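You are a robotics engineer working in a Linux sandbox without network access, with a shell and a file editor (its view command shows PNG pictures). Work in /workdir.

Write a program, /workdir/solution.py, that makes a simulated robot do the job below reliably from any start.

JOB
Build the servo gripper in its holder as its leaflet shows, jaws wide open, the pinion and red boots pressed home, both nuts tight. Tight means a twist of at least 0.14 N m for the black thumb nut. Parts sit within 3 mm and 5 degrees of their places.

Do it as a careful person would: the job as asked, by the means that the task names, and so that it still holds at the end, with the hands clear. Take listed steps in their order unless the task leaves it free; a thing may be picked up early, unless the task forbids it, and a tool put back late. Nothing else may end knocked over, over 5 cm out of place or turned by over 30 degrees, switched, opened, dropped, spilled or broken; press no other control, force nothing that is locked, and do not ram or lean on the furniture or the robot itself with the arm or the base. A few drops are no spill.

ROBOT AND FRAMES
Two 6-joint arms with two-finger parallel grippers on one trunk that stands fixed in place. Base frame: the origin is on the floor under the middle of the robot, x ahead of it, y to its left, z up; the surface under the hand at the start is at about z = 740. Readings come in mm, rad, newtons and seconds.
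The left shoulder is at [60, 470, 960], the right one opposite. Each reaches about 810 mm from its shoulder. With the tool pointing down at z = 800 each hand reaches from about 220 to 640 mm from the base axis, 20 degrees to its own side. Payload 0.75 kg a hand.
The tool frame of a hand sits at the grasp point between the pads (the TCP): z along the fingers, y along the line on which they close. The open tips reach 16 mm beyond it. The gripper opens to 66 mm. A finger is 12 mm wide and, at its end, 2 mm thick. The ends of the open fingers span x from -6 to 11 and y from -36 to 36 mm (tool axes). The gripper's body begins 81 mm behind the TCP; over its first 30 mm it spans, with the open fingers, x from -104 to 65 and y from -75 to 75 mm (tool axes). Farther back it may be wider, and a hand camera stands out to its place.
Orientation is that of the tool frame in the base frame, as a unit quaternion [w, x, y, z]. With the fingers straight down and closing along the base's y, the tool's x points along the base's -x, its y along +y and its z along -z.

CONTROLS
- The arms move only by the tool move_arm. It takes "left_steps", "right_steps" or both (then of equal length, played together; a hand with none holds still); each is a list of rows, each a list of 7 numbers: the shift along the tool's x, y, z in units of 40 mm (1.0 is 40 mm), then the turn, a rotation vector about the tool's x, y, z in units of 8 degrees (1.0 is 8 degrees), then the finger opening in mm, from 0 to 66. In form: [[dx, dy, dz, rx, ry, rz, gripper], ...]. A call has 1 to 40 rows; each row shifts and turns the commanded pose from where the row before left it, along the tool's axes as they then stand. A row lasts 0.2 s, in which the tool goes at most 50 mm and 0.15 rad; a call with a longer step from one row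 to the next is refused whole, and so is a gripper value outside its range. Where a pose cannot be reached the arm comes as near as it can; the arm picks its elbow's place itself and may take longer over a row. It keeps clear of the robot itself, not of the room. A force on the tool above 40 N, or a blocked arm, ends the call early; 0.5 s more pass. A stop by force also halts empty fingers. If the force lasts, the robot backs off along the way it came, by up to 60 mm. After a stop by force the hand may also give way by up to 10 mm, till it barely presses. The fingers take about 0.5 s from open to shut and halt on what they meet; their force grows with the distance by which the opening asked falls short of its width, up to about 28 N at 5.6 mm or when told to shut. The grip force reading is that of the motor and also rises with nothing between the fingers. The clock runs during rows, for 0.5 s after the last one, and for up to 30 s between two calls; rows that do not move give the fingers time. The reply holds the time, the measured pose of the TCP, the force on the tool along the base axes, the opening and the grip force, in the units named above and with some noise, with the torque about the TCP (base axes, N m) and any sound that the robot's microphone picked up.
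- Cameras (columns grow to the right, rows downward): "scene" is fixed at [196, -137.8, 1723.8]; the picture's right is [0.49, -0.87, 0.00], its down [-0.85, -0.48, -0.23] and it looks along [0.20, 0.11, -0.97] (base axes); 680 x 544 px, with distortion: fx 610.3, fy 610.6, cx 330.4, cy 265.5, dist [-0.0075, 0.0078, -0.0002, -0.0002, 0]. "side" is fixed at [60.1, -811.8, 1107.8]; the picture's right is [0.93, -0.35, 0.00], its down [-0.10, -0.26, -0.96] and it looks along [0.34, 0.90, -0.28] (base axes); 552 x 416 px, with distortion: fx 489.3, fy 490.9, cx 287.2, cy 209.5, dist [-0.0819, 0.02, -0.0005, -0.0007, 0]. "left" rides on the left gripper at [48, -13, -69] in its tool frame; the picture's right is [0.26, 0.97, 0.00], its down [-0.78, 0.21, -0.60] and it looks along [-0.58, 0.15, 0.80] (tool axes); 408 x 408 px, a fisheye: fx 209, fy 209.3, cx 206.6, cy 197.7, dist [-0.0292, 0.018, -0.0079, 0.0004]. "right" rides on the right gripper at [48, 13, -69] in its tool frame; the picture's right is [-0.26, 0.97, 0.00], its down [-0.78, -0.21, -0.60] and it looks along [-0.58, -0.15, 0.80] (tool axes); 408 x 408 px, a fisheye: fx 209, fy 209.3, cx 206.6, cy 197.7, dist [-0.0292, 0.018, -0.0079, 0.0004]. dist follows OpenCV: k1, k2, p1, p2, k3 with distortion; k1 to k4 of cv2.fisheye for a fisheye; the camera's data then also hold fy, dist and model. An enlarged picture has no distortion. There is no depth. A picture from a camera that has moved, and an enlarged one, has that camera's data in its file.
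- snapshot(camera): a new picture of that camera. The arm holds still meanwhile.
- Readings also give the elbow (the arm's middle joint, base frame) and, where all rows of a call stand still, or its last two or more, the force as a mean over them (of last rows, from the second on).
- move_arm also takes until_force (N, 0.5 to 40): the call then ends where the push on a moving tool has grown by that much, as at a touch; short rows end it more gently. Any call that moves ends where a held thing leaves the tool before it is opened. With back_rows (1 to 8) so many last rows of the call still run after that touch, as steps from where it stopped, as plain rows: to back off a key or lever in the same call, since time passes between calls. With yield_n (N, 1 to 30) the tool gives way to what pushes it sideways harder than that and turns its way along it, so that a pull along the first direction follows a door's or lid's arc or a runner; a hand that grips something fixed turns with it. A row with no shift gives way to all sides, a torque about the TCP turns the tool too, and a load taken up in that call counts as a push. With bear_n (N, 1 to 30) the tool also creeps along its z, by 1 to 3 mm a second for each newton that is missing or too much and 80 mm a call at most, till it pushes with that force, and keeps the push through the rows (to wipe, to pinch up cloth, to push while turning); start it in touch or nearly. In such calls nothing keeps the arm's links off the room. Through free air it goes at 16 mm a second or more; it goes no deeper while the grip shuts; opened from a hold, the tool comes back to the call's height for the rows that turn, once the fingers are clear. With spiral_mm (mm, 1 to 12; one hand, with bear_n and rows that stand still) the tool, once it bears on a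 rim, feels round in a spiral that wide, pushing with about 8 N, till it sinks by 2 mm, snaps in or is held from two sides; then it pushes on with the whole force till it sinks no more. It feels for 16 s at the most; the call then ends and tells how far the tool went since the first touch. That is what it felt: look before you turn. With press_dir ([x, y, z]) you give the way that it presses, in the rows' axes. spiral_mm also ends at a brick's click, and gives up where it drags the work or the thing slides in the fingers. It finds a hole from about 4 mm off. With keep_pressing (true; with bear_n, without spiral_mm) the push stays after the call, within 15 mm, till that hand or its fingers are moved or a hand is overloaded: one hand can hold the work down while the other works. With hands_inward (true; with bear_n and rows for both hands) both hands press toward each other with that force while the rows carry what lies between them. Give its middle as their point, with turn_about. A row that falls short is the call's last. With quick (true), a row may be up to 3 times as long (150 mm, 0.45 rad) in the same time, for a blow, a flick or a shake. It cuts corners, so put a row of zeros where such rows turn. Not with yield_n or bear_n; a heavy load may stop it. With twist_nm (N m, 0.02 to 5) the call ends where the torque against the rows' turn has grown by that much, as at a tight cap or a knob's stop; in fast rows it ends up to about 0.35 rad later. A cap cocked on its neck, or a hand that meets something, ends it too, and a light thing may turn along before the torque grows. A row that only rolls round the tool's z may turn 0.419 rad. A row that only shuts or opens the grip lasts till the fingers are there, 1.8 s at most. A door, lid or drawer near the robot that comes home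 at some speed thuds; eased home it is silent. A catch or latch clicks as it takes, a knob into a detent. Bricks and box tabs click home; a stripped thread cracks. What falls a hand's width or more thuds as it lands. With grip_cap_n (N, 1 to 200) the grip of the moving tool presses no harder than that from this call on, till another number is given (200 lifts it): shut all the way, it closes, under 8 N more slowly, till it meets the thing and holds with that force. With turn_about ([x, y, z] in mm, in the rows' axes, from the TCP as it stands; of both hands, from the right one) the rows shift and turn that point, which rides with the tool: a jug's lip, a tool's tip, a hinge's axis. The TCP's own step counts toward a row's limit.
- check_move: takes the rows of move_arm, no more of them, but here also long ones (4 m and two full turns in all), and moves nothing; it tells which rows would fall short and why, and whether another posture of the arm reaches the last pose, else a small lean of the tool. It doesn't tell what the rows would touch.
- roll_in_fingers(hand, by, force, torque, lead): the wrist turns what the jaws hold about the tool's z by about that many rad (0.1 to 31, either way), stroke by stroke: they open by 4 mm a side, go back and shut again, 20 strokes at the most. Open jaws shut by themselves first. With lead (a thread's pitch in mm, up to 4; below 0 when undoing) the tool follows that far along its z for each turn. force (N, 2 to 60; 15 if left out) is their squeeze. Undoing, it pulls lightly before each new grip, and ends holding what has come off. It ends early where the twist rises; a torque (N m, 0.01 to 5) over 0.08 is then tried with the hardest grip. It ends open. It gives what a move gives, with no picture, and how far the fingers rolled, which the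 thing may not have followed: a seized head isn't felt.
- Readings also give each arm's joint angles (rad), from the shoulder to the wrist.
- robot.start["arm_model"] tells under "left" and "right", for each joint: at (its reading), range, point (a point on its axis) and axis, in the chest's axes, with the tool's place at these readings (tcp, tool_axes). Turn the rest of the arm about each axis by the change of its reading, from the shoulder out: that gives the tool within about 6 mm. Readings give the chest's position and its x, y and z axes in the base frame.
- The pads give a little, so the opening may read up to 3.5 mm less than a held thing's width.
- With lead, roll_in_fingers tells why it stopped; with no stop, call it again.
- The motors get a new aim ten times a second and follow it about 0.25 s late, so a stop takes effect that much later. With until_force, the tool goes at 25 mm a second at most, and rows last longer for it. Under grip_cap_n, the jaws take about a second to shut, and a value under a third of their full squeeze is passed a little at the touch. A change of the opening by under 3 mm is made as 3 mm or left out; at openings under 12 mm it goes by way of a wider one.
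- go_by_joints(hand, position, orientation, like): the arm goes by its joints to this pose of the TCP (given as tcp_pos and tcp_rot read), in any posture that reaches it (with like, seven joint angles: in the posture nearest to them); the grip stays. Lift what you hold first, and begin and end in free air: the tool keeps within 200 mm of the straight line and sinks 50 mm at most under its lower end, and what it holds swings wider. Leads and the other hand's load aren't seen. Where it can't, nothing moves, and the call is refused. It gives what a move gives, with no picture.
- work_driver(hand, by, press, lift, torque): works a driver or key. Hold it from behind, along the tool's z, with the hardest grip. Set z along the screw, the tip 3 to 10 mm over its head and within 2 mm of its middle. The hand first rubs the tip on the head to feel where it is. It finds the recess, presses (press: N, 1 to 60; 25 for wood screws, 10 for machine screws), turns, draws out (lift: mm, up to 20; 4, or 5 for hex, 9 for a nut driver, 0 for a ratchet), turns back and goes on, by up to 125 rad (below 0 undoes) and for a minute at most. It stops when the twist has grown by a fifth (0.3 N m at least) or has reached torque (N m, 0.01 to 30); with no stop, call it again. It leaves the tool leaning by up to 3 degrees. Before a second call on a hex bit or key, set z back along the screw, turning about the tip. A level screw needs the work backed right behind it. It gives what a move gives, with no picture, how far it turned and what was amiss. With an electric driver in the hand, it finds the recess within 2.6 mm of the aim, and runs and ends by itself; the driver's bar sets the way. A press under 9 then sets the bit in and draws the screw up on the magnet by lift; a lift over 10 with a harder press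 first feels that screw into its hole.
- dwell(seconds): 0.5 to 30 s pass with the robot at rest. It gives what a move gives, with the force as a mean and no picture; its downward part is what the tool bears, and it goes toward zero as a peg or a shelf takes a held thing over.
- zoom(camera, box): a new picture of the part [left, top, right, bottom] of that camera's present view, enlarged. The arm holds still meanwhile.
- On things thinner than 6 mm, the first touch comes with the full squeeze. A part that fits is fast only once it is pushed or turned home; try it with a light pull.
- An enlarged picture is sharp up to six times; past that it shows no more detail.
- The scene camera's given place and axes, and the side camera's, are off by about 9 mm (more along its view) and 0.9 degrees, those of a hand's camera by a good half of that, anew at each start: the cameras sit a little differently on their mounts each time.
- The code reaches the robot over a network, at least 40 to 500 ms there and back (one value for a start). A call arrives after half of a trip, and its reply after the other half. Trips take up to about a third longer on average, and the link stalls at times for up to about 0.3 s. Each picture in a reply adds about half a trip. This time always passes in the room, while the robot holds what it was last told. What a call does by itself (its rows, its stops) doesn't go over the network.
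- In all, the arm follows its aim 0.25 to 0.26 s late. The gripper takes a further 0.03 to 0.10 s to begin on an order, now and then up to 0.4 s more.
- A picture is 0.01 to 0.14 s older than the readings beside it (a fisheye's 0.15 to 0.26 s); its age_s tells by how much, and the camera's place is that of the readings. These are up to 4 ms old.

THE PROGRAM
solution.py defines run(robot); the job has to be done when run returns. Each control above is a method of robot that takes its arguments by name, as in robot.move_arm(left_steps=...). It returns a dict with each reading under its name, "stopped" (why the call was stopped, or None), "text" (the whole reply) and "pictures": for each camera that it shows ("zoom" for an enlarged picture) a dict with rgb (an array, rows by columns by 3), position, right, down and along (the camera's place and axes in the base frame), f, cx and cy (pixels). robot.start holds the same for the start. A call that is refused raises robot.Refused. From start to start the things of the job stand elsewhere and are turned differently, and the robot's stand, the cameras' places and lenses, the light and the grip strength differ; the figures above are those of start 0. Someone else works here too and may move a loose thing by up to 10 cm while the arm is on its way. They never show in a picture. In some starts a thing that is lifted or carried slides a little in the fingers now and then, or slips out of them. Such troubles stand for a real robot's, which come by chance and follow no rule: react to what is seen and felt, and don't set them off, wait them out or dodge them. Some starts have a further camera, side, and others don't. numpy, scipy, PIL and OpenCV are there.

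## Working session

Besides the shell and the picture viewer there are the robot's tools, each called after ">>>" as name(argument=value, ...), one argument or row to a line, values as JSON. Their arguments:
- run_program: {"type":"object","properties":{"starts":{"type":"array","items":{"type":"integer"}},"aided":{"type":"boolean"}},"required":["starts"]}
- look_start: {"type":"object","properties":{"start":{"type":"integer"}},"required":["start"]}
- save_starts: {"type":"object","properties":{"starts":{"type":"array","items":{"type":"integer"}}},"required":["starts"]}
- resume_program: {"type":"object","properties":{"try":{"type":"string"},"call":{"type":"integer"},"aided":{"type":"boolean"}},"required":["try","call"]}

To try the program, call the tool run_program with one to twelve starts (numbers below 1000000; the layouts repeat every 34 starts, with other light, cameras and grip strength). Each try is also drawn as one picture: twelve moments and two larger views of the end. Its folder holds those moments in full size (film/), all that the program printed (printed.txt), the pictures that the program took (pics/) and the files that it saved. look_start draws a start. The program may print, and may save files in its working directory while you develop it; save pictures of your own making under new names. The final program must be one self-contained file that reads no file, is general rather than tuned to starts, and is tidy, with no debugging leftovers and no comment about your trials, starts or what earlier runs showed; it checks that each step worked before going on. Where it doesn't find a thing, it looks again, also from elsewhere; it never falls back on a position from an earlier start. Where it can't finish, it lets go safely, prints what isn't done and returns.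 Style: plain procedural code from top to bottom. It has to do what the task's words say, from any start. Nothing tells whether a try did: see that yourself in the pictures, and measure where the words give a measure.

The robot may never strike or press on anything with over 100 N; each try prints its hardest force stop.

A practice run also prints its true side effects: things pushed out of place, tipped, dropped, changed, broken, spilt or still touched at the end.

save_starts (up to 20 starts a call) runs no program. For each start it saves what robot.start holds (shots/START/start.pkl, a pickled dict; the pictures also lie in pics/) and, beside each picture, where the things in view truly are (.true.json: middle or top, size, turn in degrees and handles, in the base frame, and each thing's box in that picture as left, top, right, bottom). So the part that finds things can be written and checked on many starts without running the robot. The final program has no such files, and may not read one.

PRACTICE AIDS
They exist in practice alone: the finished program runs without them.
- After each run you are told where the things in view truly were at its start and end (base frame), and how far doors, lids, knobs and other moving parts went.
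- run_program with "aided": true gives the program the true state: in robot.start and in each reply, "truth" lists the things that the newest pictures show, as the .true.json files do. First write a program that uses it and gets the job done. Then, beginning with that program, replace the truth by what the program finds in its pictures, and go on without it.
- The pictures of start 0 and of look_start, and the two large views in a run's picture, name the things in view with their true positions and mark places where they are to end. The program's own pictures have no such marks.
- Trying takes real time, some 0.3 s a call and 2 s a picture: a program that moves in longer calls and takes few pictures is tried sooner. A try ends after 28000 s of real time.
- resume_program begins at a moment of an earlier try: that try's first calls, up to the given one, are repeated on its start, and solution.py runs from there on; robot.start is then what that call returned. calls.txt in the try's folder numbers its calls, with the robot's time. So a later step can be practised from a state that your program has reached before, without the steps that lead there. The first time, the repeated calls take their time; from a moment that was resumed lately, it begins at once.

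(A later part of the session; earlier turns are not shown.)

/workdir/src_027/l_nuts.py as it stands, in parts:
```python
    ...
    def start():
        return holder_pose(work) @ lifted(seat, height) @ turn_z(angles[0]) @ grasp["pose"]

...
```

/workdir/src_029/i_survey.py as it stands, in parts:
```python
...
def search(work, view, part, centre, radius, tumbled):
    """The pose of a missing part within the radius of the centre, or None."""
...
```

```bash
cd /workdir && cat src/j_handling.py src/k_steps.py
```

```text
# ---------------------------------------------------------------------------
# Taking parts and setting them down
# ---------------------------------------------------------------------------

LOOK_HEIGHT = 45.0

# The hardest squeeze for each kind, in newtons. A rubber boot has to stay open for its post.
SQUEEZE = {kind: 200 for kind in HOLDS} | {"boot": 9}


def look_in_hand(work, arm, mm, degrees):
    """Find how the part sits in the fingers, searching farther if it has slid. Tells whether it was found."""
    kind, before = arm["holds"]["kind"], arm["in hand"]
    tool, best = inverse(true_mount(work, arm)), {"found": 0.0}
    pivot = tool @ shift(TIP)
    about_up = (true_tool(work, arm)[2, :3] if arm["grasp"]["use"] == "askew" else np.zeros(3)) * 15 * DEG
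    for mm, degrees, turns in ((mm, degrees, 1), (7, 9, 5)):
        view = take_view(work, arm["hand"], apply(true_tool(work, arm) @ before, SHAPES[kind]["corners"]), 3 + 2 * mm)
        starts = [np.eye(4)] + [turn(axis * k) for axis in (np.array([0, degrees * DEG, 0]), about_up)
                                for k in range(-turns, turns + 1) if k and axis.any()]
        screens = hand_screens(work, view, load=False) + placed(inverse(true_camera(work, view)) @ holder_pose(work), built_bodies(work))
        fit = locate(view, [(SHAPES[kind], tool @ before)], pivot,
                     spread([mm, 0.8, mm], [1.0 + 8 * about_up.any(), 2 * degrees, 1.0 + 8 * about_up.any()]), screens,
                     [about(pivot, start) for start in starts], 2.5 * mm, keep=2 + turns)
        note("in hand", "found %.2f n %d" % (fit["found"], fit["count"]), six(from_six(fit["six"])))  #D
        sketch(view, "in hand", [(SHAPES[kind], fit["motion"] @ tool @ before)], screens)  #D
        if fit["count"] > 20 and fit["found"] > best["found"] + 0.04:
            best = fit
        if best["found"] > max(1.3 * EDGES_NEEDED[kind], 0.8 * arm["best found"]):
            break
    if best["found"] < max(EDGES_NEEDED[kind], 0.55 * arm["best found"]):
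        return False
    arm["in hand"], arm["best found"] = about(shift(TIP), from_six(best["six"])) @ before, best["found"]
    return True


def grasp_pose(work, arm, part, grasp):
    """Where the tool has to be for the grasp and how far it may open; or None, if the grasp does not work there."""
    bodies = obstacles(work, but=part)
    choices = [(*best_hold(work, arm, part["kind"], part["pose"], grasp, bodies, gap - 1, lenient=True), gap, more)
               for gap, more in ((APPROACH_GAP, 0), (TIGHT_GAP, TIGHT_COST))]
    cost, pose, gap, _ = min(choices, key=lambda choice: choice[0] + choice[3])
    if cost > 29:
        return None
    part["pose"] = pose
    return pose @ grasp["pose"], min(grasp["width"] + 2 * gap, WIDE_OPEN)


def grip(work, arm, kind):
    """Shut the fingers on a part. Gives their opening."""
    set_grip(work, arm, 0, 2, grip_cap_n=SQUEEZE[kind])
    for _ in range(3 if SQUEEZE[kind] < 28 else 0):
        before = arm["opening"]
        if before - set_grip(work, arm, 0, 2) < 0.6:
            break
    return arm["opening"]


def pick_up(work, arm, part, grasp):
    """Take a loose part and lift it off the table. Tells whether it is seen in the fingers."""
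    make_room(work, arm)
    approach = grasp_pose(work, arm, part, grasp)
    if approach is None:
        return False
    travel(work, arm, lifted(approach[0], LOOK_HEIGHT), WIDE_OPEN)
    off = look_at_part(work, arm["hand"], part, 5, 8)
    if off is not None and off > 2:
        off = look_at_part(work, arm["hand"], part, 1.5, 3)
    if off is None:
        lose(part)
        return False
    approach = grasp_pose(work, arm, part, grasp)
    if approach is None:
        return False
    pose, opening = approach
    glide(work, arm, lifted(pose, 24), 6.0, grip=opening)
    if settle(work, arm, pose, (14, 5, 0)):
        look_at_part(work, arm["hand"], part, 1.5, 3)
        width = grip(work, arm, part["kind"])
        note("gripped", width, grasp["width"], truth(part["kind"]))  #D
        if max(grasp["width"] * (1 if grasp["use"] == "build" else 0.6) - 5.5, 0.3) < width < grasp["width"] + 1.5:
            slip = to_six(inverse(true_tool(work, arm) @ shift(TIP)) @ part["pose"] @ grasp["pose"] @ shift(TIP))
            note("slip", six(from_six(slip)))  #D
            arm.update({"holds": part, "width": width, "grasp": grasp, "best found": 0.0,
                        "in hand": about(shift(TIP), from_six(slip * [1, 0, 1, 0, 1, 0])) @ inverse(grasp["pose"])})
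            part["state"] = "held"
            glide(work, arm, lifted(true_tool(work, arm), 25), 6.0)
            return look_in_hand(work, arm, 1.0, 1.5)
        set_grip(work, arm, opening)
    glide(work, arm, within_reach(arm, lifted(true_tool(work, arm), 30)), 8.0)
    lose(part)
    return False


def carrying_to(arm, pose):
    """Where the tool has to be for the held part to have this pose."""
    return pose @ inverse(arm["in hand"])


def hold_for(work, arm, pose):
    """The cost of having the held part at a pose, and the pose, turned as its symmetry allows and as the hand needs it.

    The hold counts as the planned one unless the part has slid in the fingers.
    """
    grasp = dict(arm["grasp"], pose=inverse(arm["in hand"]))
    slid = to_six(inverse(arm["grasp"]["pose"] @ shift(TIP)) @ grasp["pose"] @ shift(TIP))
    as_planned = np.hypot(slid[0], slid[2]) < 5.5 and np.linalg.norm(slid[3:]) < 5 * DEG
    return best_hold(work, arm, arm["holds"]["kind"], pose, arm["grasp"] if as_planned else grasp,
                     obstacles(work), RELEASE_GAP - 1, lenient=True)


def let_go(work, arm, width):
    """Open the fingers a little and draw them off upward."""
    ease_off(work, arm)
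    start = true_tool(work, arm)
    set_grip(work, arm, min(width + 2 * RELEASE_GAP + 2, WIDE_OPEN), grip_cap_n=200)
    note("opened", miss(work, arm, start)[0].round(1), arm["force"].round())  #D
    arm.update(holds=None, bound=False)
    nudge(work, arm, lifted(start, 8))
    glide(work, arm, within_reach(arm, lifted(start, 40)), 8.0)


def any_spot(work, arm):
    """The best pose on the free mat for the part as it is held."""
    part = arm["holds"]
    as_taken = shift(-part["pose"][:3, 3]) @ part["pose"]
    choices = [(hold_for(work, arm, spot)[0] + 8 * (rest is as_taken), spot) for place in free_places(work, part)[:6]
               for rest in [*RESTS[part["kind"]], as_taken] for spot in lying_at(work, part["kind"], place, [rest], 30)]
    return min(choices, key=lambda choice: choice[0], default=(0, part["pose"]))[1]


def set_down(work, arm, spot=None):
    """Stand the held part on the table; by touch alone, if it is not seen in the fingers."""
    part = arm["holds"]
    for _ in range(2):
        if spot is None or hold_for(work, arm, spot)[0] > 29:
            spot = any_spot(work, arm)
        spot = hold_for(work, arm, spot)[1]
        travel(work, arm, lifted(carrying_to(arm, spot), 30))
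        seen = look_in_hand(work, arm, 2.5, 4)
        if hold_for(work, arm, spot)[0] < 29:
            break
    pose = carrying_to(arm, spot)
    lowest = apply(pose, np.vstack([HAND_CORNERS, finger_points(arm["width"])]))[:, 2].min()
    pose = lifted(pose, max(0.0, table_height(work) + 1 - lowest))
    if seen:
        sink(work, arm, pose, (14, 4))
    arm["bound"] = True
    sink(work, arm, pose, (-2.5,) if seen else np.arange(25.5, -3, -4))
    let_go(work, arm, max(arm["width"], arm["grasp"]["width"] - 1))
    part.update(state="loose", pose=spot)
    if not seen or look_at_part(work, arm["hand"], part, 3, 6) is None:
        lose(part)


def free_hands(work):
    """After a slip or a failed try: set down what the fingers still pinch, and go clear."""
    for arm in work["arms"].values():
        while arm["holds"]:
            part, arm["width"] = arm["holds"], 0.0
            try:
                ease_off(work, arm)
                arm["bound"] = False
                if set_grip(work, arm, 0, 3) > 1.0:
                    arm["width"] = arm["opening"]
                    glide(work, arm, within_reach(arm, lifted(true_tool(work, arm), 25)), 6.0)
                    set_down(work, arm)
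                else:
                    arm["holds"] = None
                    lose(part)
            except Slipped:
                continue
        arm["bound"] = False
        rise(work, arm)
# ---------------------------------------------------------------------------
# Building in
# ---------------------------------------------------------------------------

JAW_OPEN, BOOT_HEIGHT = 39.6, 29.6

# The leaflet's steps in their order, with each part's seat in the housing's frame.
STEPS = [("servo", shift(10, 0, 7.7)), ("plate", shift(0, 0, 45)), ("pinion", shift(0, 0, 45.5)),
         ("rack", shift(JAW_OPEN, 0, 49)), ("rack", turn_z(np.pi) @ shift(JAW_OPEN, 0, 49)), ("cover", shift(0, 0, 57)),
         ("nut", shift(0, STUD_Y, 65)), ("nut", shift(0, -STUD_Y, 65)),
         ("boot", shift(JAW_OPEN, 0, 49 + BOOT_HEIGHT)), ("boot", turn_z(np.pi) @ shift(JAW_OPEN, 0, 49 + BOOT_HEIGHT))]

# For each kind: how high over its seat it first touches, how far it has to sink from there to be in,
# and how high it may stand once it is let go.
ENTRY = {"servo": 25.5, "plate": 28, "pinion": 4.5, "rack": 9, "cover": 16, "nut": 8, "boot": 20.5}
ENTERED = {kind: 4.2 for kind in ENTRY} | {"pinion": 2.6}
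STANDS_HIGH = {kind: 2.8 for kind in ENTRY} | {"pinion": 4.5, "nut": 9.5, "boot": 14}

# For each kind: how truly it has to be aimed in mm, and how far from its middle that still counts.
FITS = {"servo": (0.3, 20), "plate": (0.25, 33), "pinion": (0.25, 12), "rack": (0.3, 35), "cover": (0.25, 33),
        "nut": (0.25, 0), "boot": (0.5, 10)}
OFFSETS = [(0, 0), (0, 0), (0.8, 0), (-0.8, 0), (0, 0.8), (0, -0.8), (1.1, 1.1), (-1.1, -1.1), (1.1, -1.1), (-1.1, 1.1)]


def over_seat(work, arm, seat, height):
    return carrying_to(arm, lifted(holder_pose(work) @ seat, height))


def seat_miss(work, arm, seat):
    """How the held part lies against its seat, along the holder's axes."""
    pose = inverse(holder_pose(work)) @ true_tool(work, arm) @ arm["in hand"]
    return np.concatenate([pose[:3, 3] - seat[:3, 3], to_six(pose @ inverse(seat))[3:]])


def look_at_built(work, camera, part, heights=(0,)):
    """How a part that was built in lies against its seat, along the seat's axes, or None if it is not seen there."""
    kind, pose = part["kind"], holder_pose(work) @ part["seat"]
    slides = 12 if kind in ("rack", "boot") else 2
    view = take_view(work, camera, swept(apply(pose, SHAPES[kind]["corners"]), heights), 6 + slides)
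    to_camera = inverse(true_camera(work, view))
    screens = hand_screens(work, view) + placed(to_camera @ holder_pose(work), built_bodies(work, but=part))
    pivot = to_camera @ pose
    starts = [about(pivot, shift(along, 0, height)) for height in heights for along in ((0, -6, 6) if slides > 2 else (0,))]
    fit = locate(view, [(SHAPES[kind], pivot)], pivot, spread([slides, 1.0, 1.5 + max(heights)], 2), screens, starts, 4)
    note("built", kind, camera, "found %.2f n %d" % (fit["found"], fit["count"]), six(from_six(fit["six"])))  #D
    sketch(view, "built", [(SHAPES[kind], fit["motion"] @ pivot)], screens)  #D
    return fit["six"] if fit["found"] > EDGES_NEEDED[kind] and fit["count"] > 20 else None


def look_at_seated(work, camera, part):
    """Like look_at_built, for a part that may still stand high."""
    look_at_housing(work, camera)
    return look_at_built(work, camera, part, np.arange(0, STANDS_HIGH[part["kind"]], 3.5))


def is_seated(kind, off):
    """Whether a part that lies so far off its seat is in it, if not yet pressed or screwed home or slid open."""
    if off is None:
        return False
    along = 14 if kind in ("rack", "boot") else 2.8
    turned = abs(off[5]) if SYMMETRY[kind] <= 2 else 0
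    return (abs(off[0]) < along and abs(off[1]) < 2.8 and -4 < off[2] < STANDS_HIGH[kind]
            and max(np.hypot(*off[3:5]), turned) < (9 if kind in ("nut", "boot") else 4.5) * DEG)


def jaw_parts(work, seat):
    """The rack and the boot that are built in on the seat's side."""
    return [part for part in work["parts"] if part["state"] == "built" and part["kind"] in ("rack", "boot")
            and part["seat"][0, 3] * seat[0, 3] > 0]


def jaw_place(work, camera, seat):
    """Look how far out the jaw on the seat's side has slid, and keep that in mind. Gives how far, or None."""
    parts = sorted(jaw_parts(work, seat), key=lambda part: part["kind"])
    off = look_at_built(work, camera, parts[0])
    if not is_seated(parts[0]["kind"], off):
        return None
    place = min(abs((parts[0]["seat"] @ from_six(off))[0, 3]), JAW_OPEN + 1.2)
    for part in parts:
        part["seat"] = shift(np.sign(seat[0, 3]) * place - part["seat"][0, 3], 0, 0) @ part["seat"]
    return place


def find_jaw(work, seat):
    """Like jaw_place, from the scene camera and else from a hand."""
    make_room(work)
    look_at_housing(work, "scene")
    place = jaw_place(work, "scene", seat)
    for swing in (0, 40, -40):
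        camera = go_and_look(work, (holder_pose(work) @ seat)[:3, 3], swing, 100) if place is None else None
        if camera:
            look_at_housing(work, camera)
            place = jaw_place(work, camera, seat)
    return place


def seat_now(work, kind, seat):
    """A boot's seat goes with its rack."""
    if kind != "boot":
        return seat
    return shift(jaw_parts(work, seat)[0]["seat"][0, 3] - seat[0, 3], 0, 0) @ seat


def look_again(work, arm, seat, mm, degrees):
    """Look at the held part and at where it is to go. Tells whether it is still held so that it can go there."""
    seen = look_in_hand(work, arm, mm, degrees)
    look_at_housing(work, arm["hand"])
    return seen and hold_for(work, arm, holder_pose(work) @ seat)[0] < 29


def bring_over(work, arm, seat):
    """Bring the held part close over its seat. Gives the seat, turned as the hand needs it, or None if it can't go in."""
    kind, (cost, pose) = arm["holds"]["kind"], hold_for(work, arm, holder_pose(work) @ seat)
    if cost > 29:
        return None
    angles = stroke_range(work, arm, lifted(pose, 5), arm["grasp"], 3.0) if kind == "nut" else []
    seat = inverse(holder_pose(work)) @ pose @ turn_z(angles[len(angles) // 4] if len(angles) else 0)
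    travel(work, arm, over_seat(work, arm, seat, ENTRY[kind] + 22))
    if not look_again(work, arm, seat, 2.5, 4):
        return None
    if kind == "boot":
        jaw_place(work, arm["hand"], seat)
        seat = seat_now(work, kind, seat)
    sink(work, arm, over_seat(work, arm, seat, ENTRY[kind]), (11,), arm["in hand"][:3, 3])
    return seat if look_again(work, arm, seat, 0.6, 1) else None


def peck(work, arm, seat, offset):
    """One try to get the held part started in its seat, so far off the seat's axis. Tells whether it went in."""
    kind, point = arm["holds"]["kind"], arm["in hand"][:3, 3]
    pose = over_seat(work, arm, shift(*offset, 0) @ seat, ENTRY[kind])
    take_aim(work, arm, pose, point, *FITS[kind])
    arm["bound"] = True
    for depth in (3.5, 6.0, None):
        if depth:
            swing_by(work, arm, miss(work, arm, pose, point)[0][2] - depth, point)
        else:
            rub(work, arm, pose, point, FITS[kind][1])
        note("peck", offset, depth, six(from_six(seat_miss(work, arm, lifted(seat, ENTRY[kind])))), arm["force"].round())  #D
        if miss(work, arm, pose, point)[0][2] > ENTERED[kind]:
            return True
    return kind == "nut"


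def slide_down(work, arm, seat):
    """Lower a part that has gone in for as far as it slides. Gives its height over the seat."""
    kind, point = arm["holds"]["kind"], arm["in hand"][:3, 3]
    height, stalls = seat_miss(work, arm, seat)[2], 0
    while height > 0.3 and stalls < 3:
        before = height
        nudge(work, arm, over_seat(work, arm, seat, max(height - 6, -3.5)), point)
        height = seat_miss(work, arm, seat)[2]
        note("slid", six(from_six(seat_miss(work, arm, seat))), arm["force"].round())  #D
        if before - height < 1.5 and height < (6 if kind == "boot" else 2.5):
            break
        if before - height < 1.5:
            rub(work, arm, over_seat(work, arm, seat, 0), point, FITS[kind][1], 4.0)
            height, stalls = seat_miss(work, arm, seat)[2], stalls + 1
            note("rubbed", six(from_six(seat_miss(work, arm, seat))), arm["force"].round())  #D
    return height


def draw_out(work, arm, seat):
    """Lift the held part clear of its seat again."""
    kind, point = arm["holds"]["kind"], arm["in hand"][:3, 3]
    ease_off(work, arm)
    for up in np.arange(seat_miss(work, arm, seat)[2] + 6, ENTRY[kind], 6):
        nudge(work, arm, over_seat(work, arm, seat, up), point)
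    swing_by(work, arm, ENTRY[kind] + 5 - seat_miss(work, arm, seat)[2], point)
    arm["bound"] = False


def lower_in(work, arm, seat):
    """Get the held part into its seat. Tells whether it went down far enough."""
    kind = arm["holds"]["kind"]
    for offset in OFFSETS:
        sink(work, arm, over_seat(work, arm, seat, ENTRY[kind]), (5,), arm["in hand"][:3, 3])
        entered = peck(work, arm, seat, offset)
        housing_touched(work)
        peek(work, "peck")  #D
        if entered:
            look_again(work, arm, seat, 0.6, 1.5)
            if kind == "nut":
                entered = np.hypot(*seat_miss(work, arm, seat)[:2]) < 3
            else:
                entered = slide_down(work, arm, seat) < STANDS_HIGH[kind]
        if entered:
            return True
        draw_out(work, arm, seat)
        if not look_again(work, arm, seat, 1.0, 3):
            break
    return False


def press_till_snap(work, arm, point, forces, least):
    """Press harder and harder till a snap has been heard, and with so many newtons at least."""
    for newtons in forces:
        if newtons > least and "snap" in work["heard"] or press_down(work, arm, newtons, point):
            break
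        note("pressed", newtons, apply(inverse(holder_pose(work)) @ true_tool(work, arm), point).round(1), arm["force"], repr(work["heard"]))  #D


def push_outward(work, arm, tool, seat):
    """Slide the jaw that the fingers hold against its end stop. The tool's pose is that for a jaw at JAW_OPEN."""
    for beyond in (1.5, 3.5):
        nudge(work, arm, shift(holder_pose(work)[:3, 0] * np.sign(seat[0, 3]) * beyond) @ tool)
        note("opened out", apply(inverse(holder_pose(work)), -miss(work, arm, tool)[0] + holder_pose(work)[:3, 3]).round(1), arm["force"].round())  #D


def wide_open(seat):
    """The seat of a rack or a boot with its jaw wide open."""
    return shift(np.sign(seat[0, 3]) * JAW_OPEN - seat[0, 3], 0, 0) @ seat


def build_in(work, arm, seat):
    """Put the held part into its seat and let go of it. If it does not go in, the hand keeps it."""
    part = arm["holds"]
    kind, seat = part["kind"], bring_over(work, arm, seat)
    work["heard"] = ""
    if seat is None or not lower_in(work, arm, seat @ shift(-1.2 * (kind == "rack"), 0, 0)):
        return
    if kind in ("pinion", "boot"):
        press_till_snap(work, arm, arm["in hand"][:3, 3], (8, 12, 16) if kind == "pinion" else (7,), 16)
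        ease_off(work, arm)
    if kind in ("rack", "boot"):
        seat = wide_open(seat)
        push_outward(work, arm, over_seat(work, arm, seat, seat_miss(work, arm, seat)[2] - 1), seat)
    if kind == "nut":
        start_thread(work, arm, seat)
    let_go(work, arm, max(arm["width"], arm["grasp"]["width"] - 1))
    snapped = "snap" in work["heard"]
    part.update(state="built", seat=seat, pose=holder_pose(work) @ seat, snapped=snapped, home=snapped and kind == "pinion")
    peek(work, "let go")  #D
    if not is_seated(kind, look_at_seated(work, arm["hand"], part)):
        lose(part)


def push_home(work, part):
    """Press a part that stands on its seat home with the shut fingertips. Tells whether it is home."""
    pose = holder_pose(work) @ part["seat"]
    top, own = pose @ shift(0, 0, SHAPES[part["kind"]]["high"][2]), (SHAPES[part["kind"]], lifted(pose, -2))
    grasps = grasps_in(np.eye(4), [(0, 0, 0, heading, 0, 0) for heading in range(0, 360, 20)], np.arange(0, 51, 10))
    choices = [(posture_cost(arm, top @ grasp["pose"]) + 3 * grasp["cost"], arm, grasp) for arm in work["arms"].values() for grasp in grasps]
    choices.sort(key=lambda choice: choice[0])
    _, arm, grasp = min(choices[:40], key=lambda choice: choice[0] + crowding_cost(
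        work, obstacles(work, but=part), own, top @ choice[2]["pose"], 0))
    make_room(work, arm)
    travel(work, arm, lifted(top @ grasp["pose"], 38), 0)
    off = look_at_seated(work, arm["hand"], part)
    off = np.zeros(6) if off is None else off
    tool = holder_pose(work) @ part["seat"] @ shift(off[0], 0, SHAPES[part["kind"]]["high"][2]) @ grasp["pose"]
    height, work["heard"] = max(off[2], 0), "snap" if part["snapped"] else ""
    sink(work, arm, tool, (height + 14, height + 5))
    arm["bound"] = True
    sink(work, arm, tool, np.arange(height, -3, -3))
    press_till_snap(work, arm, TIP, (10, 15, 20, 24, 28, 31), 20)
    height = -miss(work, arm, tool)[0][2]
    peek(work, "pushed")  #D
    ease_off(work, arm)
    arm["bound"] = False
    housing_touched(work)
    glide(work, arm, within_reach(arm, lifted(tool, 35)), 8.0)
    note("pushed", height, repr(work["heard"]), truth(part["kind"]))  #D
    part["snapped"] = "snap" in work["heard"]
    return height < (3.0 if part["snapped"] else 0.8)


def open_jaw(work, part):
    """Take a jaw by its post or its boot and slide it wide open."""
    holds = list(itertools.product(work["arms"].values(), GRASPS[part["kind"]]))
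    costs = hold_costs(work, part, holder_pose(work) @ part["seat"], APPROACH_GAP - 1, ("build",)) + [grasp["cost"] for _, grasp in holds]
    if costs.min() == np.inf:
        return
    arm, grasp = holds[np.argmin(costs)]
    pose = best_hold(work, arm, part["kind"], holder_pose(work) @ part["seat"], grasp, obstacles(work, but=part), APPROACH_GAP - 1)[1]
    in_seat = inverse(holder_pose(work) @ part["seat"]) @ pose @ grasp["pose"]
    make_room(work, arm)
    travel(work, arm, lifted(pose @ grasp["pose"], LOOK_HEIGHT), min(grasp["width"] + 2 * APPROACH_GAP, WIDE_OPEN))
    look_at_housing(work, arm["hand"])
    jaw_place(work, arm["hand"], part["seat"])
    if settle(work, arm, holder_pose(work) @ part["seat"] @ in_seat, (24, 14, 5, 0)):
        arm["bound"] = True
        grip(work, arm, part["kind"])
        push_outward(work, arm, holder_pose(work) @ wide_open(part["seat"]) @ in_seat, part["seat"])
        housing_touched(work)
    let_go(work, arm, grasp["width"])


def keep_open(work, part):
    """See to it that a jaw is wide open. Tells whether it is."""
    for tries_left in (2, 1, 0):
        place = find_jaw(work, part["seat"])
        note("jaw", place, truth("rack"), truth("holder"))  #D
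        if place is None or place > JAW_OPEN - (0.8 if tries_left == 2 else 1.5):
            return place is not None
        if tries_left:
            open_jaw(work, part)
    return False
```

```bash
cd /workdir && cat src/l_nuts.py src/m_run.py; cat devlib.py base.py
```

```text
# ---------------------------------------------------------------------------
# Running a nut down. The studs lie too far off for a hand that points straight
# down, so the leaning hand swings about the stud's axis, stroke by stroke.
# ---------------------------------------------------------------------------

PITCH, STROKE_GAP, TIGHT_TWIST = 1.0, 4.5, 0.14
STROKE_ANGLES = -np.arange(144) * 2.5 * DEG
POST_EDGES = block(-6, 6, -8, 8, 28, 49.5)["edges"][::2, :3]

# Grasps for the strokes. The high ones keep the fingers farther from the jaws' posts.
STROKE_GRASPS = (grasps_in(np.eye(4), [(0, 0, 8, 0, 21.4, 0)], np.arange(0, 56, 5))
                 + grasps_in(np.eye(4), [(2, 0, 10, 0, 21.4, 1.0)], np.arange(25, 51, 2.5)))


def post_room(work, tools, width):
    """For each pose of the tool, how far its fingers stay from the jaws' posts, shut and open."""
    posts = np.vstack([apply(holder_pose(work) @ part["seat"], POST_EDGES) for part in work["parts"]
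                       if part["kind"] == "rack" and part["state"] == "built"])
    points = (posts - tools[:, None, :3, 3]) @ tools[:, :3, :3]
    points[..., 1] = np.abs(points[..., 1])
    rooms = [depth_outside(FINGERS[1]["solids"], points.reshape(-1, 3) - [0, half, 0]).reshape(len(tools), -1).min(axis=1)
             for half in (width / 2 - 0.5, width / 2 + STROKE_GAP)]
    return np.minimum(*rooms)


def stroke_runs(work, arm, pose, grasp, room):
    """Over two clockwise turns of a nut's pose, the unbroken runs of angles at which the grasp works."""
    nut = (SHAPES["nut"], pose)
    bodies = [body for body in obstacles(work) if body[0] is not nut[0] or np.linalg.norm((body[1] - pose)[:2, 3]) > 10]
    tools = np.array([pose @ turn_z(angle) @ grasp["pose"] for angle in STROKE_ANGLES])
    works = (posture_cost(arm, tools) < 6) & (post_room(work, tools, grasp["width"]) > room)
    for k in np.nonzero(works[::2])[0] * 2:
        works[k:k + 2] &= crowding_cost(work, bodies, nut, tools[k], grasp["width"] + 2 * STROKE_GAP) < 6
    joints, runs = joints_for(arm, tools), [[]]
    for turns, k in itertools.product((0, 1), range(len(tools))):
        if not works[k] or np.abs(joints[k] - joints[k - 1]).max() > 0.13:
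            runs.append([])
        if works[k]:
            runs[-1].append(STROKE_ANGLES[k] - 2 * np.pi * turns)
    return runs


def stroke_range(work, arm, pose, grasp, room):
    return np.array(max(stroke_runs(work, arm, pose, grasp, room), key=len))


def in_rows(angles):
    """A run of angles, thinned out to one for each row."""
    return np.linspace(angles[0], angles[-1], (len(angles) + 1) // 3 + 1)


def best_stroke(work, pose):
    """The arm, the grasp and the angles for the widest strokes, up to half a turn; None if there is no room for any."""
    for room, enough in ((3.5, 12), (2.8, 10), (2.0, 4)):
        choices = [(arm, grasp, stroke_range(work, arm, pose, grasp, room)) for arm in work["arms"].values() for grasp in STROKE_GRASPS]
        choices = [choice for choice in choices if len(choice[2]) > enough]
        note(room, sorted([(len(r) * 2.5 - 2.5, a["hand"][0], round(np.arccos(-g["pose"][2, 2]) / DEG, 1), round(apply(g["pose"], TIP)[0])) for a, g, r in choices])[::-1][:6])  #D
        if choices:
            arm, grasp, angles = max(choices, key=lambda choice: np.log(min(len(choice[2]), 85)) - 0.2 * choice[1]["cost"])
            return arm, grasp, in_rows(angles[max(len(angles) - 73, 0) // 2:][:73])
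    return None


def stroke_path(arm, pose, grasp, angles):
    """Joint angles for the hand to follow the nut through these turns, down its thread."""
    return np.array([reachable_joints(arm, lifted(pose, (angle - angles[0]) * PITCH / (2 * np.pi)) @ turn_z(angle) @ grasp["pose"])
                     for angle in angles])


def start_thread(work, arm, seat):
    """Turn the nut that has just been set on its stud as far as the hand goes."""
    pose = holder_pose(work) @ lifted(seat, seat_miss(work, arm, seat)[2] - 3)
    angles = in_rows(np.append(0.0, stroke_runs(work, arm, lifted(pose, 3), arm["grasp"], 2.0)[0][1:85]))
    note("start thread", angles[[0, -1]] / DEG, truth("nut"))  #D
    follow(work, arm, stroke_path(arm, pose, {"pose": inverse(arm["in hand"])}, angles))
    note("started", arm["force"].round(), arm["torque"], truth("nut"))  #D


def feel_stroke(work, arm, path, step, idle=None):
    """Follow a stroke so many rows at a time. Gives the twist after each piece, and whether the nut was firm.

    It is firm when the twist exceeds that of the idle stroke, or when the fingers walk off it.
    """
    twists = []
    for first in range(1, len(path), step):
        piece = path[first:first + step]
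        stopped = follow(work, arm, piece)
        twists.append(arm["torque"][2])
        walked = np.linalg.norm(miss(work, arm, tool_pose(arm, piece[-1]))[0][:2])
        note("  piece", "%.2f idle %.2f walked %.1f" % (twists[-1], -9 if idle is None else idle[len(twists) - 1], walked), arm["opening"], arm["force"].round(), [t[1] for t in truth("nut")], [t[3][0] for t in truth("nut")])  #D
        if idle is not None and (stopped or walked > 4 or twists[-1] - idle[len(twists) - 1] > TIGHT_TWIST):
            return twists, True
    return twists, False


def tighten(work, part, firm_strokes):
    """Turn a nut down till so many strokes in a row have found it firm. Tells whether it is tight on its seat."""
    stroke = best_stroke(work, holder_pose(work) @ part["seat"])
    if stroke is None:
        return False
    arm, grasp, angles = stroke
    opening, drop = grasp["width"] + 2 * STROKE_GAP, (angles[0] - angles[-1]) * PITCH / (2 * np.pi)

    def nut_pose(height):
        return holder_pose(work) @ lifted(part["seat"], height)

    def tool_at(height, angle):
        return nut_pose(height) @ turn_z(angle) @ grasp["pose"]

    make_room(work, arm)
    travel(work, arm, tool_at(34, angles[0]), opening)
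    look_at_housing(work, arm["hand"])
    height = part["height"]
    note("tighten", arm["hand"], describe(grasp), angles[[0, -1]] / DEG, height)  #D
    sink(work, arm, tool_at(height, angles[0]), (12, 4, 0))
    idle, firm, turned = None, 0, 0.0
    while firm < firm_strokes and turned < part["height"] + 3.5:
        settle(work, arm, tool_at(height, angles[0]), ())
        near_seat = height < 2.0
        if near_seat and idle is None:
            idle = feel_stroke(work, arm, stroke_path(arm, nut_pose(height), grasp, angles), 4)[0]
            reached = len(angles) - 1
        else:
            arm["bound"] = True
            if not -4.5 < grip(work, arm, "nut") - grasp["width"] < 1.5:
                break
            level = height - miss(work, arm, tool_at(height, angles[0]))[0][2] - 1.5
            path = stroke_path(arm, nut_pose(level), grasp, angles)
            twists, is_firm = feel_stroke(work, arm, path, 4 if near_seat else len(path), idle)
            reached = min(4 * len(twists), len(angles) - 1) if near_seat else len(angles) - 1
            firm = firm + 1 if is_firm else 0
            turned += drop * max(reached / (len(angles) - 1), 0.3)
            height = max(height - drop * reached / (len(angles) - 1), 0)
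            set_grip(work, arm, opening)
            arm["bound"] = False
        if firm < firm_strokes:
            if np.abs(miss(work, arm, tool_at(height, angles[reached]))[0][:2]).max() > 2.5:
                nudge(work, arm, tool_at(height, angles[reached]))
            follow(work, arm, stroke_path(arm, nut_pose(height), grasp, angles)[reached - 1::-1])
            note("back", miss(work, arm, tool_at(height, angles[0]))[0].round(1), arm["force"].round(), [t[1] for t in truth("nut")])  #D
    let_go(work, arm, grasp["width"] + 1)
    housing_touched(work)
    off = look_at_seated(work, arm["hand"], part)
    peek(work, "tightened")  #D
    part["height"] = height if off is None else max(off[2], 0)
    if not is_seated("nut", off) and firm < firm_strokes:
        lose(part)
    return firm >= firm_strokes and part["height"] < 2.5
# ---------------------------------------------------------------------------
# The job
# ---------------------------------------------------------------------------

TRIES_PER_STEP = 12


def set_up(work):
    """Find the holder and learn each arm's offsets. Tells whether that worked."""
    if not any(find_holder(work) for _ in range(3)):
        return False
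    return all(any(calibrate(work, arm) for _ in range(2)) for arm in work["arms"].values())


def move_part(work, parts, seat, detour=False):
    """Take the handiest of the parts, and build it in or set it down on its way there."""
    plans = [(plan(work, part, holder_pose(work) @ seat, detour), part) for part in parts]
    plans = [(*choice, part) for choice, part in plans if choice]
    if not plans:
        for part in parts:
            part.update(pose=None, last=None)
        return
    _, arm, grasp, spot, part = min(plans, key=lambda choice: choice[0])
    try:
        if not pick_up(work, arm, part, grasp):
            note("PICK FAILED", part["kind"], truth(part["kind"]))  #D
            part["failed"].append((arm, grasp["pose"]))
        elif spot is not None:
            set_down(work, arm, spot)
        else:
            build_in(work, arm, seat)
            if part["state"] != "built":
                note("BUILD FAILED", part["kind"], part["state"], truth(part["kind"]))  #D
                part["failed"].append((arm, grasp["pose"]))
    except Slipped:
        note("SLIPPED", part["kind"], arm["opening"], truth(part["kind"]))  #D
        housing_touched(work)
    free_hands(work)


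def fetch_early(work):
    """Bring forward each part behind the holder that will be hard to get at once more is built."""
    loose = [part for part in work["parts"] if part["state"] == "loose" and part["pose"] is not None]
    for part in loose:
        x, y, _ = middle_of(part["kind"], part["pose"]) - holder_pose(work)[:3, 3]
        if x > -20 and abs(y) < 170:
            number = max(number for number, (kind, _) in enumerate(STEPS) if kind == part["kind"])
            later = dict(work, parts=loose + [{"kind": kind, "state": "built", "seat": seat} for kind, seat in STEPS[:number]])
            cost = pick_costs(later, part).min()
            note("later", part["kind"], (round(x), round(y)), "%.1f" % cost)  #D
            if cost > TIGHT_COST + 0.5 and cost > pick_costs(work, part).min() + 2:
                move_part(work, [part], STEPS[number][1], detour=True)
                return True
    return False


def part_in(work, kind, seat):
    """The part that is in the seat, or None. One that has dropped into it counts as built in."""
    for part in work["parts"]:
        if part["kind"] == kind and part["state"] == "loose" and part["pose"] is not None:
            if is_seated(kind, apart(kind, holder_pose(work) @ seat, part["pose"])):
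                part.update(state="built", seat=seat, snapped=False, home=False)
        if part["kind"] == kind and part["state"] == "built" and np.linalg.norm((part["seat"] - seat)[:2, 3]) < 20:
            return part
    return None


def make_fast(work, part):
    """Press or screw a seated part home, or slide its jaw open. Tells whether it is as it should be."""
    if part["kind"] in ("pinion", "boot") and not part["home"]:
        part["home"] = push_home(work, part)
        return part["home"]
    if part["kind"] == "nut":
        return tighten(work, part, 3)
    return part["kind"] != "rack" or keep_open(work, part)


def do_step(work, kind, seat):
    """One step of the leaflet. Tells whether it is done."""
    for attempt in range(TRIES_PER_STEP):
        if part_in(work, kind, seat) is None:
            picture = survey(work)
            if attempt == 0:
                work["before"] = picture
            if kind == "boot":
                find_jaw(work, seat)
            if attempt < 4 and kind in ("servo", "rack") and fetch_early(work):
                continue
            check_survey(work, DEV["truth"]) if attempt == 0 and kind == "servo" else None  #D
        seat = seat_now(work, kind, seat)
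        if part_in(work, kind, seat) is None:
            move_part(work, [part for part in work["parts"] if part["kind"] == kind and part["state"] == "loose"
                             and part["pose"] is not None], seat)
        part = part_in(work, kind, seat)
        if part is not None and make_fast(work, part):
            return True
    return False


def built(work, kind):
    return [part for part in work["parts"] if part["kind"] == kind and part["state"] == "built"]


def build(work):
    """Follow the leaflet. Gives what is not done, or None."""
    if not set_up(work):
        return "nothing is built: the holder was not found, or the hands' cameras could not make it out"
    for number, (kind, seat) in enumerate(STEPS):
        if not do_step(work, kind, seat):
            return "not built in: " + ", ".join(kind for kind, _ in STEPS[number:])
        note("STEP", kind, truth(kind), truth("holder"))  #D
        checkpoint(work, "done " + kind)  #D
        if kind == "nut" and len(built(work, "nut")) == 2:
            first = min(built(work, "nut"), key=lambda part: np.linalg.norm(part["seat"][:3, 3] - STEPS[number - 1][1][:3, 3]))
            if not any(tighten(work, first, 2) for _ in range(2)):
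                return "a nut is not tight, and the boots are not on"
    if not all([keep_open(work, part) for part in built(work, "boot")]):
        return "a jaw is not wide open"
    return None


def run(robot):
    work = start_work(robot)
    work["parts"] = [{"kind": kind, "state": "loose", "pose": None, "last": None, "failed": [], "height": 6.0}
                     for kind, _ in STEPS]
    try:
        undone = build(work)
    except robot.Refused as refusal:
        undone = "stopped, since the robot refused a move: %s" % refusal
    free_hands(work)
    make_room(work)
    print(undone or "The gripper is built.")
# development helpers, exec'd into the program's namespace
import pickle,os,json,sys,traceback,time as _time
DEV={'log':None,'t':0,'n':0,'calls':[],'truth':[],'sk':0,'sketch':True}
UNKNOWNS['side']=slice(52,52)
_known=known
def known(work,name,estimate=None): return np.zeros(6) if name=='side' else _known(work,name,estimate)
np.set_printoptions(suppress=True,linewidth=200,precision=2)
NAMES={'gripper housing':'holder','guide plate':'plate','gripper cover':'cover','gripper servo':'servo','rack jaw':'rack','pinion':'pinion','black thumb nut':'nut','finger boot':'boot'}
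def note(*a):
    import re
    s=re.sub(r'\[ ','[',re.sub(' +',' ',' '.join(str(x) for x in a)))
    print('%d %.0f %s'%(DEV['n'],DEV['t'],s),file=DEV['log'] or sys.stdout,flush=True)
def six(T):
    x=to_six(T); x[3:]/=DEG; return x.round(1)
def describe(g):
    T=g['pose']; return 'at %s z %s x %s'%(apply(T,TIP).round(),T[:3,2].round(2),T[:3,0].round(2))
def true_pose(n,ce,yaw):
    T=shift(ce[0],ce[1],740)@turn_z(yaw*DEG)
    if n=='rack': T=T@shift(25.5,-6.4,0)
    if n=='boot': T=T@shift(0,0,9.4)@turn_y(-np.pi/2)@shift(0,0,-12)
    return T
def draw(view,bodies,screens=(),scale=1,col=(255,255,0),im=None):
    if im is None: im=cv2.resize((255*(view['rgb'][...,::-1]/255)**.7).astype(np.uint8),None,fx=scale,fy=scale,interpolation=cv2.INTER_CUBIC)
    e=seen_edges(view,bodies,screens,most=1000) if bodies else []
    if len(e):
        px,n=edge_pixels(view,e)
        for u in px: cv2.circle(im,tuple(int(x) for x in np.round(((u+.5)*scale-.5)*16)),9,col,-1,cv2.LINE_AA,4)
    return im
def sketch(view,tag,bodies=(),screens=()):
    if not DEV['sketch']: return
    os.makedirs('dbg',exist_ok=True); im=draw(view,bodies,screens,1.25); DEV['sk']+=1
    cv2.putText(im,'%d %s'%(DEV['n'],tag),(3,14),0,.5,(255,255,255),1); cv2.imwrite('dbg/%04d_%03d_%s.jpg'%(DEV['n'],DEV['sk']%1000,tag.replace(' ','_')),im)
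def truth(kind):
    return [(t['centre'],t['yaw'],t['tilt'],t['foot_top_z']) for t in DEV['truth'] if NAMES.get(t['name'])==kind]
def peek(work,tag,point=None,size=45):
    """pictures for my own eyes"""
    p=apply(holder_pose(work),[0,0,65]) if point is None else point
    for cam in('side',):
        if cam in work['lenses']: sketch(take_view(work,cam,p+size*np.vstack([np.eye(3),-np.eye(3)]),0),'peek '+tag)
class Recorder:
    def __init__(s,robot): s.r=robot; s.start=robot.start; s.Refused=robot.Refused; DEV['truth']=robot.start.get('truth',[]); DEV['log']=open('log.txt','w'); DEV['calls'].append(('start',{},s.slim(robot.start)))
    def slim(s,r): return dict(r,pictures={k:{a:b for a,b in p.items() if a!='rgb'} for k,p in (r.get('pictures') or {}).items()})
    def __getattr__(s,name):
        def call(**kw):
            r=getattr(s.r,name)(**kw); DEV['n']+=1; DEV['t']=r.get('time',DEV['t']); DEV['truth']=r.get('truth',DEV['truth'])
            DEV['calls'].append((name,kw,s.slim(r))); DEV['last']=r
            extra=[l for l in r['text'].split('\n') if not l.startswith(('stops so far','left_','right_','chest','time','left joints','right joints'))] if 'time' in r else []
            if extra: note('TEXT',' / '.join(extra)[:260])
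            return r
        return call
def checkpoint(work,tag):
    note('CHECKPOINT',tag,'cpu %.0f'%_time.process_time()); work['time']=DEV['t']; pickle.dump({k:v for k,v in work.items() if k!='robot'},open('state_%d.pkl'%DEV['n'],'wb'))
def dev_run(robot,body):
    rec=Recorder(robot)
    try: body(rec)
    except Exception: note(traceback.format_exc()); raise
    finally: note('END cpu %.0f'%_time.process_time()); pickle.dump(DEV['calls'],open('rec.pkl','wb'))
def survey_truth(work,T):
    t=[t for t in T if t['name']=='gripper housing'][0]
    work['estimate'][:4]=[*t['centre'][:2],740,t['yaw']*DEG]; work['doubt'][:4,:4]=np.diag([16,16,4,.0005])
    seen=set()
    for t in T:
        k=NAMES.get(t['name']); key=(k,tuple(t['centre']))
        if k and k!='holder' and key not in seen: seen.add(key); work['parts'].append(dict(kind=k,state='loose',failed=[],pose=true_pose(k,t['centre'],t['yaw'])))
    hx,hy=work['estimate'][:2]
    a=np.array([[hx+168,y,740] for y in(hy-260,hy+260)]+[[hx+256,y,z] for y in(hy-260,hy+260) for z in(740,1010)])
    work['fixtures']=[(make_shape([{'corners':a,'edges':segment(a[0],a[1])}]),np.eye(4))]

def check_survey(work,T):
    for p in work['parts']:
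        if p['state']!='loose': continue
        if p['pose'] is None: note('SURVEY',p['kind'],'MISSING'); continue
        c=[true_pose(p['kind'],t['centre'],t['yaw']) for t in T if NAMES.get(t['name'])==p['kind']]
        if not c: continue
        m=centre_of(p['kind']); t=min(c,key=lambda t:np.linalg.norm(apply(t,m)-apply(p['pose'],m)))
        note('SURVEY',p['kind'],(apply(p['pose'],m)-apply(t,m)).round(1),round(wrap(yaw_of(p['pose']@inverse(t)),2*np.pi/(1 if p['kind']=='boot' else SYMMETRY[p['kind']]))/DEG,1))

def resumed(robot,folder,n):
    work=pickle.load(open('/workdir/runs/%s/state_%d.pkl'%(folder,n),'rb')); work['robot']=robot; DEV['n']=n; work.setdefault('heard','')
    for a in work['arms'].values(): take_readings(a,robot.start)
    return work
def begin(robot):
    """fresh start, or the checkpoint whose readings match"""
    import glob
    DEV['sketch']=True
    if robot.start['time']>0.5:
        for f in sorted(glob.glob('/workdir/runs/*/state_*.pkl'),reverse=True):
            w=pickle.load(open(f,'rb'))
            if all(np.abs(np.delete(robot.start[h+'_joint angles'],2)-w['arms'][h]['joints']).max()<.05 for h in HANDS) and f.split('/')[-2].split('_')[1]==os.getcwd().split('_')[-1] and abs(w.get('time',robot.start['time'])-robot.start['time'])<3:
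                note('RESUMED',f); return resumed(robot,f.split('/')[-2],int(f.split('_')[-1][:-4]))
        raise Exception('no checkpoint')
    work=start_work(robot)
    work['parts']=[dict(kind=k,state='loose',failed=[],pose=None) for k,_ in STEPS]
    T=list(robot.start['truth'])
    note('HOLDER',find_holder(work),known(work,'holder'),truth('holder'))
    T+=DEV['truth']
    for a in work['arms'].values(): calibrate(work,a)
    survey(work); check_survey(work,T+DEV['truth'])
    checkpoint(work,'surveyed')
    return work
import os
os.environ.setdefault('OMP_NUM_THREADS','1'); os.environ.setdefault('OPENBLAS_NUM_THREADS','1')
import pickle,sys,glob,re
import numpy as np
for f in sorted(glob.glob('/workdir/src/*.py'))+['/workdir/devlib.py']: exec(compile(open(f).read(),f,'exec'))
from mont import mont
DEV['sketch']=False
class Still:
    def __init__(s,n): s.start=pickle.load(open(f'/workdir/shots/{n}/start.pkl','rb'))
def all_truth(n):
    import json
    T=[]
    for f in glob.glob(f'/workdir/shots/{n}/pics/*.true.json'):
        j=json.load(open(f)); T+=j if isinstance(j,list) else j['things']
    return T
```

```bash
cd /workdir && python3 - <<'E'
import re,glob
for f in sorted(glob.glob('runs/029_start*/log.txt'),key=lambda s:int(re.search(r'start(\d+)',s)[1])):
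    L=open(f).read().split('\n'); out=[]; cur=None
    for i,l in enumerate(L):
        if ' tighten ' in l:
            cur=[]; out.append((re.search(r'tighten (\w)',l)[1]+re.search(r'z \[.*?(-?[\d.]+) ?\]',l)[1]+' h'+re.search(r'at \[.*?(-?[\d.]+) ?\]',l)[1],cur))
        m=re.search(r'piece (-?[\d.]+) idle (-?[\d.]+) walked ([\d.]+)',l)
        if m and float(m[2])>-8:
            d=float(m[1])-float(m[2])
            if d>0.14 or float(m[3])>4: cur.append('%.2f%s'%(d,'w' if float(m[3])>4 else ''))
    print(f[9:-8],' | '.join(a+': '+' '.join(c) for a,c in out))
E
grep -h -A1 "plan.*askew" runs/029_start*/log.txt | grep -c plan; for f in runs/029_start*/log.txt; do awk '/plan /{a=($0~/askew/)} a&&/gripped|in hand/{print substr($0,1,90)}' $f | head -7; done | head -60
```

```text
start4 r-0.82 h14.: 0.15 0.16 0.21 | r-0.89 h13.: 0.15 0.25 0.17 | r-0.82 h14.: 0.16 0.20
start5 l-1. h9.: 0.15 0.21 0.24 | l-1. h9.: 0.23 0.31 0.16 | l-1. h9.: 0.26 0.19
start6 r-0.91 h11.: 0.15 0.21 0.15 0.26 | r-0.94 h11.: 0.19 0.21 0.15 | r-0.87 h11.: 0.16 0.16
start7 r-0.87 h11.: 0.24 0.22 0.18 | r-0.94 h11.: 0.15 0.24 0.27 | r-0.87 h11.: 0.24 0.22
start8 l-0.94 h11.: 0.15 0.26 0.17 | l-1. h9.: 0.21 0.34 0.25 | l-0.94 h11.: 0.25 0.24
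start11 l-0.94 h11.: 0.21 0.15 0.18 0.24 0.23 | l-1. h9.: 0.23 0.28 0.23 | l-0.94 h11.: 0.15 0.17
start12 r-0.94 h11.: 0.15 0.22 0.25 | r-1. h9.: 0.21 0.22 0.28 | r-0.94 h11.: 0.21 0.26
start13 r-0.94 h11.: 0.21 0.17 0.16 | r-1. h9.: 0.19 0.18 0.20 | r-0.94 h11.: 0.23 0.23
start15 r-0.94 h11.: 0.18 0.15 0.18 | r-1. h9.: 0.15 0.24 0.27 | r-0.94 h11.: 0.25 0.27
start16 r-0.87 h11.: 0.18 0.17 0.20 | r-0.94 h11.: 0.24 0.16 0.17 | r-0.91 h11.: 0.22 0.19
start18 r-0.91 h11.: 0.18 0.21 0.22 | r-0.91 h11.: 0.23 0.19 0.22 | r-0.94 h11.: 0.17 0.17 0.21 | r-0.91 h11.: 0.21 0.15
start19 r-0.77 h14.:  | r-0.77 h14.:  | r-0.77 h14.:  | r-0.77 h14.:  | r-0.77 h14.:  | r-0.77 h14.:  | r-0.77 h14.:  | r-0.77 h14.:  | r-0.77 h14.:  | r-0.77 h14.:  | r-0.77 h14.: 0.20 0.17 0.21 0.21 0.15 0.19 0.17 | r-0.87 h11.: 0.26 0.19 0.18 | r-0.77 h14.: 0.21 0.19 0.19 | r-0.77 h14.: 0.17 0.22 0.17
2
74 147 gripped 25.8 32.470066319747986 [([512.0, -130.0, 749.0], -58.0, 90, [740.0, 759.0]
76 149 in hand found 0.43 n 103 [1.3 0.5 -3.1 -3.2 -0. 3.1]
79 156 in hand found 0.57 n 104 [-0.4 0.8 1.2 -2.8 3.6 -2.5]
70 151 gripped 11.0 18.39230484541326 [([638.0, -14.0, 766.0], -48.0, 5, [740.0, 793.0]), 
72 153 in hand found 0.11 n 178 [0.2 2.7 0.1 10.9 0.1 -12.2]
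73 153 in hand found 0.22 n 125 [3.6 1.5 -2.3 22.8 -8.8 -24.2]
80 173 in hand found 0.10 n 177 [0.1 2.7 -0.1 13.8 2. -14. ]
81 173 in hand found 0.57 n 187 [2.7 0.2 2.9 21.2 3.9 -18.5]
```

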